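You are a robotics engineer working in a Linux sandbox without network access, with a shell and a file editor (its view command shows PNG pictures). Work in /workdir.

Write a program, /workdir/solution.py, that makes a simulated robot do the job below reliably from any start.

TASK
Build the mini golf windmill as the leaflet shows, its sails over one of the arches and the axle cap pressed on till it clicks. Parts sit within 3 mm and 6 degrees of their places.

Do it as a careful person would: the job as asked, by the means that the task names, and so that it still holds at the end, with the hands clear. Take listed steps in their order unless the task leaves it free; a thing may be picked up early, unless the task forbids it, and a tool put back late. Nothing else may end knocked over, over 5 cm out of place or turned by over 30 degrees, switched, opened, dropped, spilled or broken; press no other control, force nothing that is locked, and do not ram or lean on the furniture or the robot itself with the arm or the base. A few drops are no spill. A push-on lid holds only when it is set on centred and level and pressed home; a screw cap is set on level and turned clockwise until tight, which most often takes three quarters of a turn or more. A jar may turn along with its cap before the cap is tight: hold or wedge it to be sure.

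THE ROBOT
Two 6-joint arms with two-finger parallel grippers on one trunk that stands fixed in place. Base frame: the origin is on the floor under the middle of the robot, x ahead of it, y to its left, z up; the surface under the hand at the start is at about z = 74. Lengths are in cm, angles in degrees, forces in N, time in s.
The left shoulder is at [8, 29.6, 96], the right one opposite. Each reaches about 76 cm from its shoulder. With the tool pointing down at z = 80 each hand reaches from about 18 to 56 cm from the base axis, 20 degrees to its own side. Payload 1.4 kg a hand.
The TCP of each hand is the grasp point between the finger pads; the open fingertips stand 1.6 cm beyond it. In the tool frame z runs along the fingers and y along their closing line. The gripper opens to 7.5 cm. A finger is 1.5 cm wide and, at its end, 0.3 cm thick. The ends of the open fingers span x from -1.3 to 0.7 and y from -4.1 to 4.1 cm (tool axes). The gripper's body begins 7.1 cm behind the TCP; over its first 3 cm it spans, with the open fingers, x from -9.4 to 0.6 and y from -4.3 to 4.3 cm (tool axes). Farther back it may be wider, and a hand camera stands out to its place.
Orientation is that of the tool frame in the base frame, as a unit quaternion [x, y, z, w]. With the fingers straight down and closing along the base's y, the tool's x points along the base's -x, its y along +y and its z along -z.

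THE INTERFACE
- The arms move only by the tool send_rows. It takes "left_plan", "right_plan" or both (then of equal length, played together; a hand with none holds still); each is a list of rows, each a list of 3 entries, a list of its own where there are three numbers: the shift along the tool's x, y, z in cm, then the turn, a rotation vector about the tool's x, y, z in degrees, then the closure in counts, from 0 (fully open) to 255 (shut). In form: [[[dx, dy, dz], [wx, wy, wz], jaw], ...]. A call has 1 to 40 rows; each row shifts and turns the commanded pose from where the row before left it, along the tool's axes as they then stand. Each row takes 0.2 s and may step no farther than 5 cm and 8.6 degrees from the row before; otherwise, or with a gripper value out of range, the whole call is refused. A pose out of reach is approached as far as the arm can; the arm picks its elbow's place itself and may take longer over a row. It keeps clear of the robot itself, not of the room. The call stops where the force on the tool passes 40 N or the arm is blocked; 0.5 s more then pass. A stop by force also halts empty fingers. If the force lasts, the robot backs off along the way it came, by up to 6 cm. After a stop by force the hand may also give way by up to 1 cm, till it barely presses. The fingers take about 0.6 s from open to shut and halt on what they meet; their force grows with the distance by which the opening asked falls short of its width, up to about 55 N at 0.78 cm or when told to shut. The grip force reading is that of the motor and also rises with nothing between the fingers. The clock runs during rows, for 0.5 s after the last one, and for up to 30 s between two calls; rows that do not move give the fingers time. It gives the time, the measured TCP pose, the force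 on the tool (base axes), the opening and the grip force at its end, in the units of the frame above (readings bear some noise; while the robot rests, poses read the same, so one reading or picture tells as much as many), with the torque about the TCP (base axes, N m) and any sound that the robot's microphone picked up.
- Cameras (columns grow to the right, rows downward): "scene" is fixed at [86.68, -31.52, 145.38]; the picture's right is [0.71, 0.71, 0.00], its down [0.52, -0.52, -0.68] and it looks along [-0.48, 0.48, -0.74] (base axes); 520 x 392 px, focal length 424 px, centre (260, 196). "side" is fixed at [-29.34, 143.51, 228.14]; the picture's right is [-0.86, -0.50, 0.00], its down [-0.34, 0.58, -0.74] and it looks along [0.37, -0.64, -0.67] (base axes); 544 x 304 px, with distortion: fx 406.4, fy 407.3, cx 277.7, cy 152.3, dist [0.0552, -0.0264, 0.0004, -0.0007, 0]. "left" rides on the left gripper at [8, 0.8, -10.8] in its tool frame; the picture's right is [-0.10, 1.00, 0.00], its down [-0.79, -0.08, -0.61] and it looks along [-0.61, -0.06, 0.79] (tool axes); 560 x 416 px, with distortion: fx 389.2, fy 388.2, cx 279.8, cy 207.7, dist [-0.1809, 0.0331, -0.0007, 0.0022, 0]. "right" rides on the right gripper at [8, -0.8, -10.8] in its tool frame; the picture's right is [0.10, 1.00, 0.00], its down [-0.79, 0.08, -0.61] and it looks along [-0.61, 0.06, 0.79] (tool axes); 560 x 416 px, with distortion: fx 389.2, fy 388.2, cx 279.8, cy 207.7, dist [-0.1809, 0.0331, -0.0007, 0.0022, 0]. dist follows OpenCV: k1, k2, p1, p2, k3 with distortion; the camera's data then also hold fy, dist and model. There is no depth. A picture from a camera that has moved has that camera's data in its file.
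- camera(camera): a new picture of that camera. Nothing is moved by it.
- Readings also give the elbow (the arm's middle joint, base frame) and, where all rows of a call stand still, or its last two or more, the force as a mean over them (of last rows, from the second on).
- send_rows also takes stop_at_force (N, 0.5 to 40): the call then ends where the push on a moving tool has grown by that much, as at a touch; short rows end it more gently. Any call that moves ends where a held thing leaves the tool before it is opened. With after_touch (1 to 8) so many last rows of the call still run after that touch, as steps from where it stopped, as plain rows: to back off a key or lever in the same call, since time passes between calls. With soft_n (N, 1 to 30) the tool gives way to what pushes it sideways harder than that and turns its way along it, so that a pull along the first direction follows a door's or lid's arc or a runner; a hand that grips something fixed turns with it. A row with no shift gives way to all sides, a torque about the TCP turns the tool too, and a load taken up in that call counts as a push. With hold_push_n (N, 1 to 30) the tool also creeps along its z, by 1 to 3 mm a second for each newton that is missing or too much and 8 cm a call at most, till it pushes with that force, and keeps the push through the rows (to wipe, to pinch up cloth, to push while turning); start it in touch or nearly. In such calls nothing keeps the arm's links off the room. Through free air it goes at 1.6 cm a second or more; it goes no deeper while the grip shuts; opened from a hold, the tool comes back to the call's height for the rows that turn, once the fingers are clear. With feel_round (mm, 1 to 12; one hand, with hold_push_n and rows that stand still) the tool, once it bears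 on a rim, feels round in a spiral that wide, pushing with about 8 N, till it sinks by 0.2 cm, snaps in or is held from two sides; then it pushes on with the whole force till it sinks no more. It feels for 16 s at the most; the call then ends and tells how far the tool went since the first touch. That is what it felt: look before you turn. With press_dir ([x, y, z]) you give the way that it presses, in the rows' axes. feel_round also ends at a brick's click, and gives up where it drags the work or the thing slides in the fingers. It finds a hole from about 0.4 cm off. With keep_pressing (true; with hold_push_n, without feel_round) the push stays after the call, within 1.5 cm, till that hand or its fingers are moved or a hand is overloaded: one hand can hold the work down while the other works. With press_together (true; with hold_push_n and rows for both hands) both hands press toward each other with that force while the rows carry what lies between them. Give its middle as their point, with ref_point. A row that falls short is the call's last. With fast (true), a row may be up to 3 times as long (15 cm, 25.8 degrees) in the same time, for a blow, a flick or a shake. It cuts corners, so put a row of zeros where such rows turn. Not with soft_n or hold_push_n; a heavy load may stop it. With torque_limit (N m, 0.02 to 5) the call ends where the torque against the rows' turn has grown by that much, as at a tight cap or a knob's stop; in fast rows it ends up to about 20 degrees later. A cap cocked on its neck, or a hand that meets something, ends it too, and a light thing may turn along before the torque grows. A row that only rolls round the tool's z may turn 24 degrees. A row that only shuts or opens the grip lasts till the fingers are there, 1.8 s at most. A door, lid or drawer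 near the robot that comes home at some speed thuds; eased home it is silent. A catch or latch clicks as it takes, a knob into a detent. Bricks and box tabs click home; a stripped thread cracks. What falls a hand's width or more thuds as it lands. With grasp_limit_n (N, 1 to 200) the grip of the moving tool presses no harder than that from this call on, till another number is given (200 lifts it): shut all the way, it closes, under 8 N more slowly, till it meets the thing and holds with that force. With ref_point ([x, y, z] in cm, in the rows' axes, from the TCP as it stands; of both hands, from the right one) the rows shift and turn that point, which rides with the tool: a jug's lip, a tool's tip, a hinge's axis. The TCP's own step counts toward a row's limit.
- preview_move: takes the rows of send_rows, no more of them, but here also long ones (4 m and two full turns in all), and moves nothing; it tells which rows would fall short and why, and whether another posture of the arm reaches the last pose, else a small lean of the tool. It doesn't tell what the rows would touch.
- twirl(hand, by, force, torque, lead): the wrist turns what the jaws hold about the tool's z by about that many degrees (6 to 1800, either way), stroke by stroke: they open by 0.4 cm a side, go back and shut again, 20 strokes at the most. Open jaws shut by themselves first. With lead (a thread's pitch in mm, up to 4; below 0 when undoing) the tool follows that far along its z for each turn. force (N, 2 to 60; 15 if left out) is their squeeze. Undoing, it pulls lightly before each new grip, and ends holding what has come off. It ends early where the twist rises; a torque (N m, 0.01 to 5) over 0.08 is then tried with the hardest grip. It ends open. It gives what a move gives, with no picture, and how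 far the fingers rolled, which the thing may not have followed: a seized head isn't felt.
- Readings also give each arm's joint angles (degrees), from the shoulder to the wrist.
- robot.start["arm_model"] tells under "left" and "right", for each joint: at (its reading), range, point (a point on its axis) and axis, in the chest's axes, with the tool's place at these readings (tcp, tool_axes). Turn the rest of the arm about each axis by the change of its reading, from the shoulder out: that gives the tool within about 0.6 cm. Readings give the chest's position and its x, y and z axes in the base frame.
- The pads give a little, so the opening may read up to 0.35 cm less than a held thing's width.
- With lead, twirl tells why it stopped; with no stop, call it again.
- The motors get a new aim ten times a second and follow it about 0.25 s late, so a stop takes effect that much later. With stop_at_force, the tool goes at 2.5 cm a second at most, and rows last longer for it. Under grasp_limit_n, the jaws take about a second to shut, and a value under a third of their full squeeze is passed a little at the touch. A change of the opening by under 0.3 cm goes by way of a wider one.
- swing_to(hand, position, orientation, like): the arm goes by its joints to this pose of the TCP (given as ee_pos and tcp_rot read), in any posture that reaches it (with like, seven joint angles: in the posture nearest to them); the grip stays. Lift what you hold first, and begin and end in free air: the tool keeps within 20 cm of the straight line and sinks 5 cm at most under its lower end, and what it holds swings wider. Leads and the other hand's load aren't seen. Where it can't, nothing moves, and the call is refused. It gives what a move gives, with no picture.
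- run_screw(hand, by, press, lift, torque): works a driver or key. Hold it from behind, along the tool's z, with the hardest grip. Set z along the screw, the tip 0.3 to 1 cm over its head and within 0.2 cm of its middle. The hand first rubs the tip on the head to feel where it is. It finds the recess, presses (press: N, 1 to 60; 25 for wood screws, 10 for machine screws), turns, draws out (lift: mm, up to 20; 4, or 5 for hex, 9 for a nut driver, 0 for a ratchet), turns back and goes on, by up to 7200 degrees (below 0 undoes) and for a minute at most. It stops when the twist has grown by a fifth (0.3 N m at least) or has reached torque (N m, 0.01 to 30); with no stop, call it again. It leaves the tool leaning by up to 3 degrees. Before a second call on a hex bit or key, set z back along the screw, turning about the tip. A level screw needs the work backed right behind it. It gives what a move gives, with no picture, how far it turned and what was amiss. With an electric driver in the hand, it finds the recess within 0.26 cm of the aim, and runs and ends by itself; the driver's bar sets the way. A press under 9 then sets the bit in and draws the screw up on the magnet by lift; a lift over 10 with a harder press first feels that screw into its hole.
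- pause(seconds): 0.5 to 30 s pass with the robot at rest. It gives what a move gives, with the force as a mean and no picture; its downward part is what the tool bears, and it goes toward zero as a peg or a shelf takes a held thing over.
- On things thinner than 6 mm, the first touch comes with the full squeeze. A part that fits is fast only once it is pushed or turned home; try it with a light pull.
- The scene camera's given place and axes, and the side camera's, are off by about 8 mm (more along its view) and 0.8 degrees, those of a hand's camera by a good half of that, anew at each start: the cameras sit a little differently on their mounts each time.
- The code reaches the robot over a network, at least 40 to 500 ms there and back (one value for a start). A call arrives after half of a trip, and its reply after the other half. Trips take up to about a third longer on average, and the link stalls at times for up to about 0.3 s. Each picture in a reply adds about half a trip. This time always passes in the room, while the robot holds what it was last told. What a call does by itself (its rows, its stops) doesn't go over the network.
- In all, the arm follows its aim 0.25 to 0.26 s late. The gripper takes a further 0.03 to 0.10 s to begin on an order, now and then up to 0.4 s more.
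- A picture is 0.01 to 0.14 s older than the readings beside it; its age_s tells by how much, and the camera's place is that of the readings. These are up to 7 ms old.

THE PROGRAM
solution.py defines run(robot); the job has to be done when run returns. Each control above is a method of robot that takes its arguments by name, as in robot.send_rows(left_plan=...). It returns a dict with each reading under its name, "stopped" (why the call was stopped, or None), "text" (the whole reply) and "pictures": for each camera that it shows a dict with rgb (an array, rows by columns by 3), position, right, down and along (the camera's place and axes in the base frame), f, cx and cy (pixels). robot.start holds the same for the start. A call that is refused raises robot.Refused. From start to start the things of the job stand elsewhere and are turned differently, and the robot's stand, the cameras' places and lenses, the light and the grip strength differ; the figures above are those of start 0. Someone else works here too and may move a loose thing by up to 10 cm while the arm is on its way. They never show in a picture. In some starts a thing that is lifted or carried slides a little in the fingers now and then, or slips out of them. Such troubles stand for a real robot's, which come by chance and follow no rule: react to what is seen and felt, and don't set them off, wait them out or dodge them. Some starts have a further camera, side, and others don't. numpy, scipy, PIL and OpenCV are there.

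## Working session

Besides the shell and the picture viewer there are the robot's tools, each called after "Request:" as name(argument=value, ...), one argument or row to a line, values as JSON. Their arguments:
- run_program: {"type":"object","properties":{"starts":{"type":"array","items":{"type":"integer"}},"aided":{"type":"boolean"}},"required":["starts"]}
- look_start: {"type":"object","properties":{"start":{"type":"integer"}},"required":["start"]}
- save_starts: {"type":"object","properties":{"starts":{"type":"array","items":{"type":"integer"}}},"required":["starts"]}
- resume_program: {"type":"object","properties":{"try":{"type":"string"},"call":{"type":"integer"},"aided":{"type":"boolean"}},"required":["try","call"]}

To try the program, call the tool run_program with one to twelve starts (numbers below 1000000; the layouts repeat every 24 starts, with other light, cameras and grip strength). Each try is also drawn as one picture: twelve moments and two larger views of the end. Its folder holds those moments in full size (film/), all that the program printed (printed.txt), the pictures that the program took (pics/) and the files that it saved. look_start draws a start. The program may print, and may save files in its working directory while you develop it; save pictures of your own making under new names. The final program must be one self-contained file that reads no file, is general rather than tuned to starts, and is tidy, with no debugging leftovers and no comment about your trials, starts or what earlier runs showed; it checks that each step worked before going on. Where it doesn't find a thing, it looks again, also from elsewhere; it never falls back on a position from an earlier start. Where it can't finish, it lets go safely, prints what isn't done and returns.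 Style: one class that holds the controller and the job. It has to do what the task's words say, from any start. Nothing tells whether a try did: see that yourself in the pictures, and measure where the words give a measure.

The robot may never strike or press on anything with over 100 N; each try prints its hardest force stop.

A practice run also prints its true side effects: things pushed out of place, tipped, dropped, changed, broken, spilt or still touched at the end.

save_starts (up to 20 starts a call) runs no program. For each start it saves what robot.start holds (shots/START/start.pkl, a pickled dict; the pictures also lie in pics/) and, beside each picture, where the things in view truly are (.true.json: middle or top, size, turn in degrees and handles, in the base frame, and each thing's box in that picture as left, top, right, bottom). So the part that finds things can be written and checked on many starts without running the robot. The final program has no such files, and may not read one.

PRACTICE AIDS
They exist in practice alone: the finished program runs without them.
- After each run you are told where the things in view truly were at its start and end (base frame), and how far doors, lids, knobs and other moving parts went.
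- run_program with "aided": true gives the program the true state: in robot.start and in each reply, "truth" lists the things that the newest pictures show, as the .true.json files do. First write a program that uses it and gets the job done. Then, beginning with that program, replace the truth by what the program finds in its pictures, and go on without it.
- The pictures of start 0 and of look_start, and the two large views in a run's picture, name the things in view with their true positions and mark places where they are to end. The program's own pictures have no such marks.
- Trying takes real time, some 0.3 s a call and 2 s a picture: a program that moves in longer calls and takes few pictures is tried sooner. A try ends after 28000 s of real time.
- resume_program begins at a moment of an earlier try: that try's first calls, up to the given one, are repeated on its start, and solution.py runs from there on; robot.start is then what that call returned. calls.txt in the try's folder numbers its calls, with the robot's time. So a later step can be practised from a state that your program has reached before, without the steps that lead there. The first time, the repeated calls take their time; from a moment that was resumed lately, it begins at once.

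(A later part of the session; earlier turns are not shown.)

View /workdir/v/a.png

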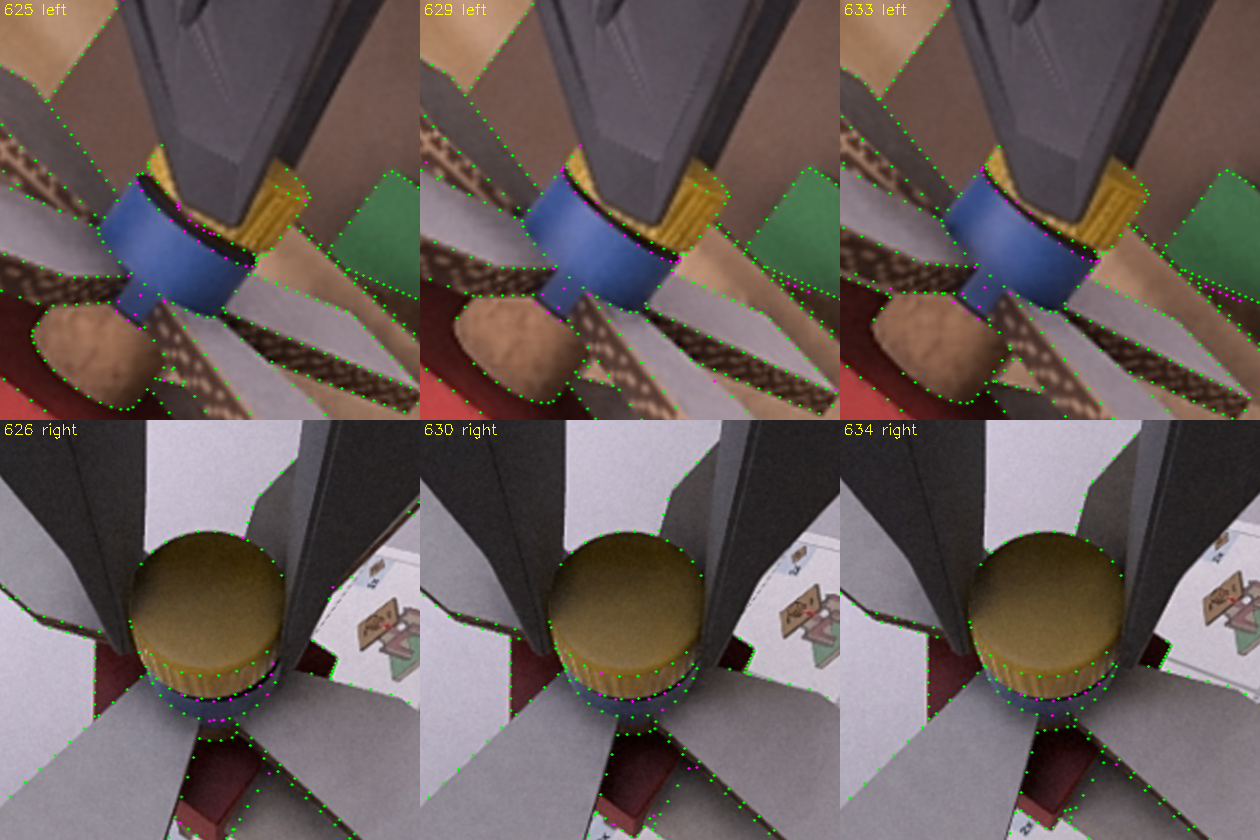

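```bash
cd /workdir && wc src/* && cat build.py m5.py ed.py && cat src/i_job.py
```

```text
  129   541  3938 src/a_geom.py
   30   171  1265 src/b_colour.py
  111   759  5402 src/c_solid.py
   74   515  4386 src/d_kit.py
  225  1471 10912 src/e_arm.py
  231  1630 12294 src/f_see.py
  115   928  6727 src/g_parts.py
  455  2833 25000 src/h_class.py
  488  2898 26706 src/i_job.py
 1858 11746 96630 total
import sys,glob
src=''.join(open(f).read() for f in sorted(glob.glob('/workdir/src/*.py')))
if sys.argv[1]=='final': src=''.join(l for l in src.splitlines(True) if not l.rstrip().endswith('#dbg'))
else:
    src+=open('dbg.py').read()+open(sys.argv[1]).read()
    if len(sys.argv)>2: src+='\nRESUME=%r\n'%('/workdir/'+sys.argv[2])
    if len(sys.argv)>3: src+='STOP=%s\n'%sys.argv[3]
compile(src,'solution.py','exec');open('solution.py','w').write(src)
def main(b):
    if RESUME: WindmillBuilder.survey = lambda self: None
    if STOP: b.parts = b.parts[:STOP]
    b.build()
    print("t", b.reply["t"], "cpu %.0f" % (_tm.process_time() - _L.t0))
STOP = 0
import glob
def rep(a,b,n=1):
    hits=[f for f in glob.glob('/workdir/src/*.py') if a in open(f).read()]
    assert len(hits)==1 and (n==0 or open(hits[0]).read().count(a)==n),(a,hits)
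    s=open(hits[0]).read();open(hits[0],'w').write(s.replace(a,b))
def fun(name,new):
    import re
    for f in glob.glob('/workdir/src/*.py'):
        s=open(f).read();m=re.search(r'^( *)(@staticmethod\n *)?def %s\('%name,s,re.M)
        if m:
            ind=m.group(1);e=re.search(r'\n\n+(?=%s[^ \n])'%(' {0,%d}'%len(ind)),s[m.end():]);end=m.end()+e.start()+1 if e else len(s.rstrip('\n'))+1
            if not new: end=m.end()+e.end() if e else len(s)
            open(f,'w').write(s[:m.start()]+new.lstrip('\n')+s[end:]);return
    raise KeyError(name)
    def search(self, part):
        """Looks for a part: where it was and on its way to its seat first, then everywhere."""
        (seats, way), last, part.lost = self.seats(part), part.T, True
        hints = [T for T in (last, part.origin) if T is not None]
        if part.origin is not None:
            hints += list(shifted(self.goal_of(part)[0], np.outer(np.arange(0, part.gates[0] + 0.5), -way)))
        if last is not None:
            spot = last[:3, 3] * [1, 1, 0.6]
            arm = min(self.arms.values(), key=lambda arm: norm(apply(arm.base, arm.links[0]) - spot))
            self.withdraw(self.other(arm))
            views = []
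            for direction in self.rng.normal([[-0.1, -0.6, 1], [-0.8, 0, 1], [-0.1, 0.6, 1]], 0.12):
                with contextlib.suppress(Trouble):
                    views += self.look_at(arm, spot, direction)
            if views:
                self.detect(part, views, hints, spot[:2], (16, 16))
        if part.lost:
            self.detect(part, self.scan(lean=0.3), hints)
        if part.lost:
            raise Trouble(f"the {part.name} is nowhere to be seen")
        part.steady = last is not None and norm(gap(part.T, last)[:3]) < 0.5
        self.log("FOUND", part.name, part.T[:3, 3], part.steady, self.misfit(part), lvl=0)  #dbg

    # ------------------------------------------------------------ picking up

    def reach_costs(self, arm, tools, widths, hulls, back):
        """The cost of standing at each of the tool poses, and of coming there from `back`."""
        q, before = joints_for(arm, tools), joints_for(arm, shifted(tools, back))
        cost = strain(arm, q) + 0.5 * strain(arm, before)
        for width in np.unique(widths):
            some = np.isfinite(cost) & (widths == width)
            if some.any():
                room, bulk = np.minimum(clearance(arm, q[some], width, hulls),
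                                        clearance(arm, before[some], width, hulls))
                heap = clearance(arm, q[some], width, self.clutter())[1]
                cost[some] += np.where(room < 0, np.inf, np.exp(-bulk.clip(0) / 0.6) + 0.3 * (1 - heap).clip(0))
        return cost

    def seat_of(self, part):
        """Where the part is to end. What goes onto the plain walls follows their top edges."""
        seat = self.bodies[part.on].T @ part.seat
        if part.kind in ("arched wall", "deck"):
            base, first, second = (apply(body.T, WALL_HEIGHT * Z) for body in [self.base] + self.parts[:2])
            return shifted(seat, (first + second) / 2 - base)
        return seat

    def seats(self, part):
        """The equal poses that the part may make for, and the way in which it goes there."""
        seat = self.seat_of(part)
        return seat @ (part.slant if self.holder(part) else pose()) @ part.ends, -seat[:3, 2]

    def seat_costs(self, arm, part, grasps, widths):
        """The cost of fitting the part: by the way it is let go, by end pose and by grasp."""
        seat, hulls = self.seat_of(part), self.obstacles(part)
        return np.array([cost + self.reach_costs(arm, (seat @ pose(short * Z) @ slant @ part.ends)[:, None] @ grasps,
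                                                 widths + 1.2, hulls, seat[:3, 2] * (part.gates[0] + 2 - short))
                         for short, slant, cost in part.releases])

    def onward_costs(self, part):
        """For each arm, the cost of fitting the part once it is held in each grasp of each twin:
        by that arm itself, or by handing it over."""
        direct = {name: self.seat_costs(arm, part, part.grasps, part.widths).min((0, 1)) + part.costs
                  for name, arm in self.arms.items()}
        costs, grasps = {}, part.twins[:, None] @ part.grasps
        for name, arm in self.arms.items():
            costs[name], taker = np.tile(direct[name], (len(grasps), 1)), direct[self.other(arm).name]
            good = np.argsort(taker)[:max(1, (taker < taker.min() + 1.5).sum())]
            for i in good[::len(good) // 8 + 1]:
                room = hands_apart(grasps, part.widths, part.grasps[i], part.widths[i])
                costs[name] = np.minimum(costs[name], HAND_OVER + taker[i] + part.costs + crowding(room))
        return costs

    def way_up(self, part):
        """The way out of the part's place: straight up, unless its seat or the robot's stand is near."""
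        if self.is_engaged(part):
            return -self.seats(part)[1]
        room = distance(part.T[:3, 3] * [1, 1, 0] + 7 * Z, hulls_of(self.stand))
        return unit(Z + X * np.clip(1 - room / 4.5, 0, 0.8))

    def plan_grasp(self, part):
        """The arm and the grasp that suit both the part's place and its seat best."""
        options, grasps, onward = [], part.twins[:, None] @ part.grasps, self.onward_costs(part)
        for arm in self.arms.values():
            pick = self.reach_costs(arm, shifted(part.T, 0.15 * Z) @ grasps, part.widths + 2, self.obstacles(part),
                                    4.5 * self.way_up(part))
            eyes = apply(part.T @ grasps, [arm.mount[:3, 3]]).reshape(-1, 3)
            cost = pick + onward[arm.name] + 0.4 * screened(eyes, part.T[:3, 3], hulls_of(self.stand)).reshape(pick.shape)
            twin, i = np.unravel_index(cost.argmin(), cost.shape)
            options.append((cost.min(), arm, grasps[twin, i], part.widths[i]))
            self.log("plan", part.name, arm.name, "%.2f = %.2f + %.2f" % (cost.min(), pick[twin, i], onward[arm.name][twin, i]), "best %.2f %.2f" % (pick.min(), onward[arm.name].min()), apply(part.grasps[i], PAD), part.grasps[i][:3, 2])  #dbg
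        cost, *choice = min(options, key=lambda option: option[0])
        if not np.isfinite(cost):
            raise Trouble(f"no hand can take the {part.name} to its place")
        return choice

    def confirm(self, arm, part):
        """Measures anew the part that the hand is about to take."""
        for cameras in ([arm.name], [*self.arms, *self.fixed]):
            part.cov = part.cov + spread([0.2, 0.2, 0.05], [0.5, 0.5, 2])
            self.look(*cameras, seek=[part])
            self.log("confirm", part.name, "%.2f/%d" % (part.share, part.expected), part.T[:3, 3], self.tru(part))  #dbg
            if part.steady or (part.share > 0.65 and part.expected > 12):
                return
        raise Trouble(f"the {part.name} isn't seen where it was")

    def make_room(self, arm, tools):
        """Takes the other arm away if it stands near these poses of the tool."""
        other = self.other(arm)
        hulls = arm_hulls(other, other.q, other.width)
        if clearance(arm, joints_for(arm, np.array(tools)), OPENING, hulls)[0].min() < 5:
            self.withdraw(other)

    def close_on(self, arm, part, grasp, width):
        """Shuts the fingers on the part. Gives its pose in the tool's frame."""
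        grip = inv(arm.tool) @ part.T
        self.grip(arm, 0, grasp_limit_n=SQUEEZE[part.kind])
        self.log("gripped", arm.width, self.reply[arm.name + "_finger_force"], dg(gap(grip, inv(grasp))))  #dbg
        if max(0.3, width - 0.45) < arm.width < width + 0.3:
            return nudge(inv(grasp), gap(grip, inv(grasp)) * [1, 0, 1, 0, 1, 0])
        self.grip(arm, width + 2)
        raise Trouble(f"the fingers missed the {part.name}")

    def pick_up(self, part):
        """Takes hold of the part, and lifts it unless it is already on its way into its seat."""
        arm, grasp, width = self.plan_grasp(part)
        tool, lift = part.T @ grasp, self.way_up(part)
        up = unit(across(lift, tool[:3, 1]))
        above = 1.5 + (apply(part.T, part.shape.points) @ up).max() - (apply(tool, FINGER_TIP) @ up).min()
        self.make_room(arm, [tool, shifted(tool, 4.5 * lift)])
        self.open(arm, width + 2)
        self.travel(arm, joints_for(arm, shifted(tool, above * up)))
        for height, step in ((0.7, 0.5), (0, 0.25)):
            self.confirm(arm, part)
            if not self.creep(arm, shifted(part.T @ grasp, height * up), PAD, -up, step):
                self.relax(arm)
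                if norm(gap(part.T @ grasp, arm.tool)[:3]) > 0.5:
                    raise Trouble(f"the fingers met something on their way to the {part.name}")
        arm.grip = self.close_on(arm, part, grasp, width)
        arm.held, arm.way_out, part.steady = part, lift, False
        if not self.is_engaged(part):
            part.origin = part.T
            self.glide(arm, shifted(arm.tool, 4.5 * lift), speed=2.5)
        return arm

    def plan_meeting(self, giver, part):
        """A posture in which to offer the held part, and the grasp with which the other hand takes it."""
        taker, grasps = self.other(giver), (part.twins[:, None] @ part.grasps).reshape(-1, 4, 4)
        widths = np.tile(part.widths, len(part.twins))
        cost = self.onward_costs(part)[taker.name].ravel()
        cost += crowding(hands_apart(grasps, widths, inv(giver.grip), giver.width))
        some = np.argsort(cost + self.rng.random(len(cost)))[:150]
        turns = Rotation.random(3000, random_state=self.rng).as_matrix()
        offers = solve(giver, pose(self.rng.normal([38, 0, 2], [4, 7, 4], (3000, 3)), turns))
        offers = offers[strain(giver, offers) < 0.4]
        offers = offers[clearance(giver, offers, OPENING, self.obstacles(), self.load(giver))[0] > 4]
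        tools = (tool_at(giver, offers) @ giver.grip)[:, None] @ grasps[some]
        q = joints_for(taker, np.array([tools, tools @ pose(-5 * Z)]))
        total = cost[some] + strain(taker, q).sum(0) + strain(giver, offers)[:, None]
        for i, k in zip(*np.unravel_index(np.argsort(total, axis=None)[:300], total.shape)):
            hulls = self.obstacles() + arm_hulls(giver, offers[i], giver.width)
            if np.isfinite(total[i, k]) and clearance(taker, q[:, i, k], widths[some[k]] + 2, hulls)[1].min() > 1:
                self.log("MEET", part.name, total[i, k], offers[i] / DEGREE, q[0, i, k] / DEGREE, apply(grasps[some[k]], PAD), lvl=0)  #dbg
                return offers[i], grasps[some[k]], widths[some[k]]
        raise Trouble(f"the {part.name} lies badly in the fingers")

    def hand_over(self, giver, part):
        taker = self.other(giver)
        offer, grasp, width = self.plan_meeting(giver, part)
        self.withdraw(taker)
        self.travel(giver, offer)
        self.open(taker, width + 2)
        self.travel(taker, joints_for(taker, part.T @ grasp @ pose(-5 * Z)))
        for short, step in ((2.8, 0.5), (0.7, 0.4), (0, 0.25)):
            self.measure(giver, part)
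            tool = part.T @ grasp @ pose(-short * Z)
            if not self.creep(taker, tool, PAD, tool[:3, 2], step):
                raise Trouble(f"the fingers met something on their way to the {part.name}")
        taker.grip = self.close_on(taker, part, grasp, width)
        giver.held, giver.way_out, taker.held = None, -giver.tool[:3, 2], part
        self.let_go(giver)
        return taker

    # ------------------------------------------------------------ fitting

    def goal_of(self, part):
        """Of the equal poses in which the part may end, the nearest to its present one."""
        seats, way = self.seats(part)
        goal = seats[norm(gap(seats, part.T)[:, 3:], axis=1).argmin()]
        return goal @ pose(R=rot(Z * part.round * rotvec(inv(goal) @ part.T))), way

    def misfit(self, part):
        """How far the part's leading end is before its seat and beside its way, and its tilt."""
        goal, way = self.goal_of(part)
        d = gap(part.T @ pose(part.tip), goal @ pose(part.tip))
        return np.array([-d[:3] @ way, norm(across(d[:3], way)), norm(d[3:]) / DEGREE])

    def is_engaged(self, part):
        return (self.misfit(part) < [part.gates[0] + 0.3, 1, 20]).all()

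    def is_seated(self, part):
        return (self.misfit(part) < [0.25, 0.3, 5]).all()

    def choose_end(self, arm, part):
        """Settles how the held part will be let go. Gives the pose to make for, and the cost."""
        cost = self.seat_costs(arm, part, inv(arm.grip)[None], arm.width)
        release, end, _ = np.unravel_index(cost.argmin(), cost.shape)
        part.short, part.slant, _ = part.releases[release]
        self.log("end", part.name, cost.min((1, 2)))  #dbg
        return self.seats(part)[0][end], cost.min()

    def carry(self, arm, part):
        """Brings the part before its seat. Gives the arm that then holds it."""
        for hand_overs in range(4):
            end, cost = self.choose_end(arm, part)
            if self.is_engaged(part):
                return arm
            if cost < HAND_OVER + 3 + hand_overs:
                tools = shifted(end @ inv(arm.grip), np.outer([0, part.gates[0] + 2], -self.seats(part)[1]))
                self.make_room(arm, tools)
                self.travel(arm, joints_for(arm, tools[1]))
                return arm
            arm = self.hand_over(arm, part)
        raise Trouble(f"the {part.name} lies badly in the fingers")

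    def watch(self, arm, part, stray):
        """Sets the other hand's camera where it sees from the side how the part goes in, or from
        somewhat elsewhere if it is to `stray`."""
        (goal, way), other = self.goal_of(part), self.other(arm)
        tool = shifted(goal, -way * part.short) @ inv(arm.grip)
        target = apply(goal, part.tip) - way * min(part.gates[0] + 1, 6)
        side = unit(np.cross(way, apply(tool, arm.mount[:3, 3]) - target))
        side = unit(side + 0.6 * stray * unit(across(self.rng.normal(size=3), side)))
        posture = np.where(np.isfinite(joints_for(arm, tool)).all(), joints_for(arm, tool), arm.q)
        self.open(other)
        self.travel(other, self.viewpoint(other, target, lambda back: 3 * (1 - abs(back @ side)),
                                          avoid=arm_hulls(arm, posture, arm.width)))
        self.log("observer", other.name, unit((other.tool @ other.mount)[:3, 3] - target), "side", side)  #dbg
        self.save(part.name + " again" * bool(stray))  #dbg
        return self.measure(arm, part)

    def measure(self, arm, part):
        """Measures the held part and its seat with both hands' cameras."""
        grip, support = arm.grip, self.bodies[part.on]
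        for doubt in (1, 4):
            part.cov = doubt ** 2 * spread([0.35, 0.15 / doubt, 0.35], [1, 2, 1], arm.tool)
            yielding = support.kind == "head" or doubt > 1
            sway = doubt * spread([0.3, 0.1, 0.1], [0.4, 0.8, 1]) if yielding else spread(0.06, 0.2)
            support.cov = support.cov + sway
            self.look(*self.arms, seek=[part] + [support] * yielding)
            self.log("measure", part.name, "%.2f/%d %.2f/%d" % (part.share, part.expected, support.share, support.expected), dg(gap(part.T @ pose(part.tip), self.goal_of(part)[0] @ pose(part.tip))), "slid", dg(gap(arm.grip, grip)), "on", support.T[:3, 3], self.tru(part))  #dbg
            if part.share > 0.6 and support.share > (0.65 if doubt == 1 else 0.5):
                return self.misfit(part)
            arm.grip = grip
        raise Trouble(f"the {part.name} or its seat isn't seen where it should be")

    def advance(self, arm, part, depth, aside=0.0, **pace):
        """Brings the held part to this distance from its seat, and measures it there."""
        goal, way = self.goal_of(part)
        tool = shifted(goal, aside - way * depth) @ inv(arm.grip)
        if self.misfit(part)[0] < depth - 0.3:
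            self.creep(arm, tool, apply(arm.grip, part.tip), -way, step=0.3)
            arm.way_out = -way
        elif not self.creep(arm, tool, apply(arm.grip, part.tip), way, **pace):
            self.relax(arm)
        return self.measure(arm, part)

    def thread(self, arm, part, gate):
        """Leads the held part into the opening that lies this far from its seat."""
        way = self.seats(part)[1]
        for attempt in range(5):
            aside = np.clip(0.07 * (attempt - 1), 0, 0.15) * unit(across(self.rng.normal(size=3), way))
            if self.advance(arm, part, gate + 0.7, aside, step=0.3)[2] > 2:
                self.glide(arm, shifted(self.goal_of(part)[0], -way * (gate + 0.9)) @ inv(arm.grip), speed=1)
                self.measure(arm, part)
            lined_up = any(self.advance(arm, part, gate + 0.25, aside, step=0.15, within=0.05)[1]
                           < allowed + norm(aside) for allowed in (0.08, 0.11, 0.2))
            if lined_up and self.advance(arm, part, gate - 0.6, aside, step=0.45, steer=0.4)[0] < gate - 0.3:
                return
            self.log("RETRY", part.name, gate, self.misfit(part), lvl=0)  #dbg
            self.advance(arm, part, gate + 1.5)
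            if attempt % 2 == 0:
                self.watch(arm, part, stray=True)
        raise Trouble(f"the {part.name} doesn't find its way in")

    def skew(self):
        """The turn about the tower that would bring the axle straight over the arch."""
        return rotvec(inv(self.bodies["head"].T) @ self.base.T)[2]

    def straighten(self, arm, part):
        """Turns the head straight by the held part on its axle."""
        head = self.bodies[part.on]
        for allowed in (1, 1.3, 1.6):
            if abs(self.skew()) > allowed * DEGREE:
                self.log("STRAIGHTEN", part.name, self.skew() / DEGREE)  #dbg
                move = head.T @ pose(R=rot(Z * self.skew())) @ inv(head.T)
                for body in [head] + self.riders(head):
                    body.T = move @ body.T
                self.glide(arm, move @ arm.tool, speed=0.5)
                self.measure(arm, part)

    def relax(self, arm):
        """Lets the command fall back to where the arm is, so that it no longer presses."""
        self.send(arm, np.linspace(arm.command, arm.motors, 3)[1:])

    @staticmethod
    def push(arm, force):
        """By how much each command has to lead so that the fingertips press with this force."""
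        return jacobian(arm, arm.q, apply(arm.tool, PAD))[:3].T @ force / 100 / STIFFNESS

    def press(self, arm, way, force):
        """Presses for a moment."""
        self.send(arm, arm.command + np.outer([0.5, 1, 1, 1, 0.5, 0], self.push(arm, way * force)))

    def touch(self, arms, tools, width, way, body):
        """Brings one of the hands, along the way, to the best of these tool poses on the body."""
        options = []
        for arm in arms:
            other = self.other(arm)
            hulls = self.obstacles(body) + (arm_hulls(other, other.q, other.width) if other.held else [])
            cost = self.reach_costs(arm, body.T @ np.array([t[0] for t in tools]), width, hulls, -2 * way)
            cost += [t[2] for t in tools]
            options.append((cost.min(), arm, tools[cost.argmin()][0]))
        cost, arm, tool = min(options, key=lambda option: option[0])
        self.log("touch", body.name, arm.name, cost, tool[:3, 2])  #dbg
        if not np.isfinite(cost):
            raise Trouble(f"no hand can bear on the {body.name}")
        if not self.other(arm).held:
            self.make_room(arm, [body.T @ tool])
        self.open(arm, width)
        self.travel(arm, joints_for(arm, shifted(body.T @ tool, -2 * way)))
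        self.look(*self.arms)
        self.creep(arm, body.T @ tool, PAD, way, step=0.25)
        return arm

    def squeeze(self, arm, helper, way):
        """Presses both hands toward each other, ever harder till a sound is heard, and eases off."""
        line = unit(apply(helper.tool, PAD) - apply(arm.tool, PAD))
        start = arm.tool[:3, 3]
        for force in range(3, 61, 3):
            self.send(arm, arm.command + np.outer([1.5, 3], self.push(arm, line)),
                      helper, helper.command + np.outer([1.5, 3], self.push(helper, -line)))
            self.log("squeeze", force, arm.force, helper.force, arm.tool[:3, 3], helper.tool[:3, 3])  #dbg
            if self.clicked or -arm.force @ way > 28 or norm(arm.tool[:3, 3] - start) > 0.6 + 0.02 * force:
                break
        for _ in range(2):
            self.send(arm, np.linspace(arm.command, arm.motors, 4)[1:],
                      helper, np.linspace(helper.command, helper.motors, 4)[1:])
            self.log("squeeze", 0, arm.force, helper.force, arm.tool[:3, 3], helper.tool[:3, 3])  #dbg

    def click_on(self, arm, cap):
        """Presses the cap home while the other hand's shut fingers back the head."""
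        head, way, helper = self.bodies[cap.on], self.seats(cap)[1], self.other(arm)
        self.touch([helper], backstops(helper.side), 0, -way, head)
        self.creep(arm, shifted(self.goal_of(cap)[0], -0.2 * way) @ inv(arm.grip), PAD, way, steer=0.3)
        self.squeeze(arm, helper, way)
        if not self.clicked:
            self.back_off(helper)
            raise Trouble("the cap didn't click")

    def let_go(self, arm):
        arm.held = None
        self.grip(arm, arm.width + 1.2)
        self.back_off(arm)

    def back_off(self, arm):
        """Draws the hand back the way it came, until it has room."""
        if not arm.in_step:
            self.get_in_step(arm)
        way, arm.way_out = arm.way_out, None
        if way is not None:
            tools = shifted(arm.tool, np.outer(np.arange(12), way))
            q = joints_for(arm, tools)
            count = 1 + np.isfinite(strain(arm, q[1:])).cumprod().sum()
            if count > 1:
                other = self.other(arm)
                hulls = self.obstacles() + arm_hulls(other, other.q, other.width)
                room = clearance(arm, q[:count], arm.width, hulls, self.load(arm))[0]
                if room[0] < 1.5:
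                    self.glide(arm, tools[room.clip(None, 1.5).argmax()])

    def sits_well(self, part, doubt):
        """Measures a part that was let go, from other sides too if it doesn't seem to be in its place."""
        part.cov = spread([0.1, 0.1, doubt], [1, 1, 2], part.T)
        self.look(*self.arms, seek=[part])
        self.log("sits", part.name, "%.2f/%d" % (part.share, part.expected), self.misfit(part), self.tru(part))  #dbg
        if part.share < 0.6 or not self.is_seated(part):
            self.search(part)
        return self.is_seated(part)

    def insert(self, arm, part):
        """Fits the held part and lets it go. True if it then sits in its place."""
        arm = self.carry(arm, part)
        misfit, way = self.watch(arm, part, stray=self.setbacks > 0), self.seats(part)[1]
        for gate in part.gates:
            if (misfit > [gate - 0.3, 0.3, 3]).any() and not self.clicked:
                self.thread(arm, part, gate)
        if part.on == "head":
            self.straighten(arm, part)
        if part.kind != "cap":
            if self.advance(arm, part, part.short, step=0.3, steer=0.3)[0] > part.gates[-1] - 0.3:
                raise Trouble(f"the {part.name} hasn't gone in")
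            if part.push and not part.short:
                self.press(arm, way, part.push)
        elif not self.clicked:
            self.click_on(arm, part)
        self.let_go(arm)
        self.back_off(self.other(arm))
        part.T = shifted(self.goal_of(part)[0], -way * part.short / 2) if part.short else part.T
        return self.sits_well(part, 0.2 + part.short / 2)

    def is_finished(self, part):
        return self.is_seated(part) and (part.kind != "cap" or (self.clicked and abs(self.skew()) < 2.2 * DEGREE))

    def install(self, part):
        """One step of the leaflet, from whatever state an earlier attempt has left."""
        self.read(self.robot.pause(seconds=1.5))
        arm = self.holder(part)
        if arm and arm.width < 0.25:
            arm.held = None
        elif arm and self.setbacks == 3:
            self.put_back(arm)
        if not self.holder(part) and (part.lost or self.setbacks):
            self.search(part)
        if self.holder(part) or not self.is_finished(part):
            if not self.insert(self.holder(part) or self.pick_up(part), part) and part.kind == "arched wall":
                self.tamp(part)
            if not self.is_finished(part):
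                raise Trouble(f"the {part.name} doesn't sit as it should")
        part.T = part.T @ inv(self.goal_of(part)[0]) @ self.seats(part)[0][0]
        part.done = True
        self.log("RESULT", part.name, self.misfit(part), self.tru(part))  #dbg
        self.save(part.name + " done")  #dbg

    def tamp(self, part):
        """Pushes an arched wall home with the fingertips, if it has got stuck in its slots."""
        if (self.misfit(part) > [part.gates[-1], 0.8, 10]).any():
            return
        goal, way = self.goal_of(part)
        tools = pinches(WALL_HEIGHT * Z, Y, 4, np.arange(0, 41, 10), floor=WALL_HEIGHT)
        arm = self.touch(self.arms.values(), tools, 4, way, part)
        self.log("TAMP", self.misfit(part), lvl=0)  #dbg
        self.creep(arm, goal @ inv(part.T) @ arm.tool, PAD, way, step=0.3, steer=0.3)
        self.press(arm, way, part.push)
        part.T = goal
        self.back_off(arm)
        self.sits_well(part, 0.5)

    def put_back(self, arm):
        """Leaves the held part where it is if its seat bears it, and else where it came from."""
        part = arm.held
        if self.misfit(part)[0] > part.gates[0] - 0.5 or not self.is_engaged(part):
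            tools = shifted(part.origin @ inv(arm.grip), np.outer([4.5, 0], Z))
            self.withdraw(self.other(arm))
            self.travel(arm, joints_for(arm, tools[0]))
            self.look(arm.name)
            self.creep(arm, tools[1], PAD, -Z)
        self.relax(arm)
        self.let_go(arm)

    def persist(self, attempts, step, *arguments):
        """Carries out a step, and again if something goes wrong. False if it never worked."""
        for self.setbacks in range(attempts):
            try:
                step(*arguments)
                return True
            except (Trouble, self.robot.Refused) as trouble:
                print(f"Setback: {trouble}")
                self.log("TROUBLE", trouble)  #dbg
                self.save("trouble %d" % _L.n)  #dbg
        return False

    def build(self):
        """Goes through the leaflet as far as it can, and leaves the hands empty and clear."""
        if self.persist(3, self.survey):
            for part in self.parts:
                if not part.done and not self.persist(7, self.install, part):
                    break
        for arm in self.arms.values():
            if arm.held:
                self.persist(3, self.put_back, arm)
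        for arm in self.arms.values():
            self.persist(3, self.withdraw, arm)
        missing = [part.name for part in self.parts if not part.done]
        print(f"Not done: {', '.join(missing)}." if missing else "The windmill is built.")


def run(robot):
    WindmillBuilder(robot).build()
```

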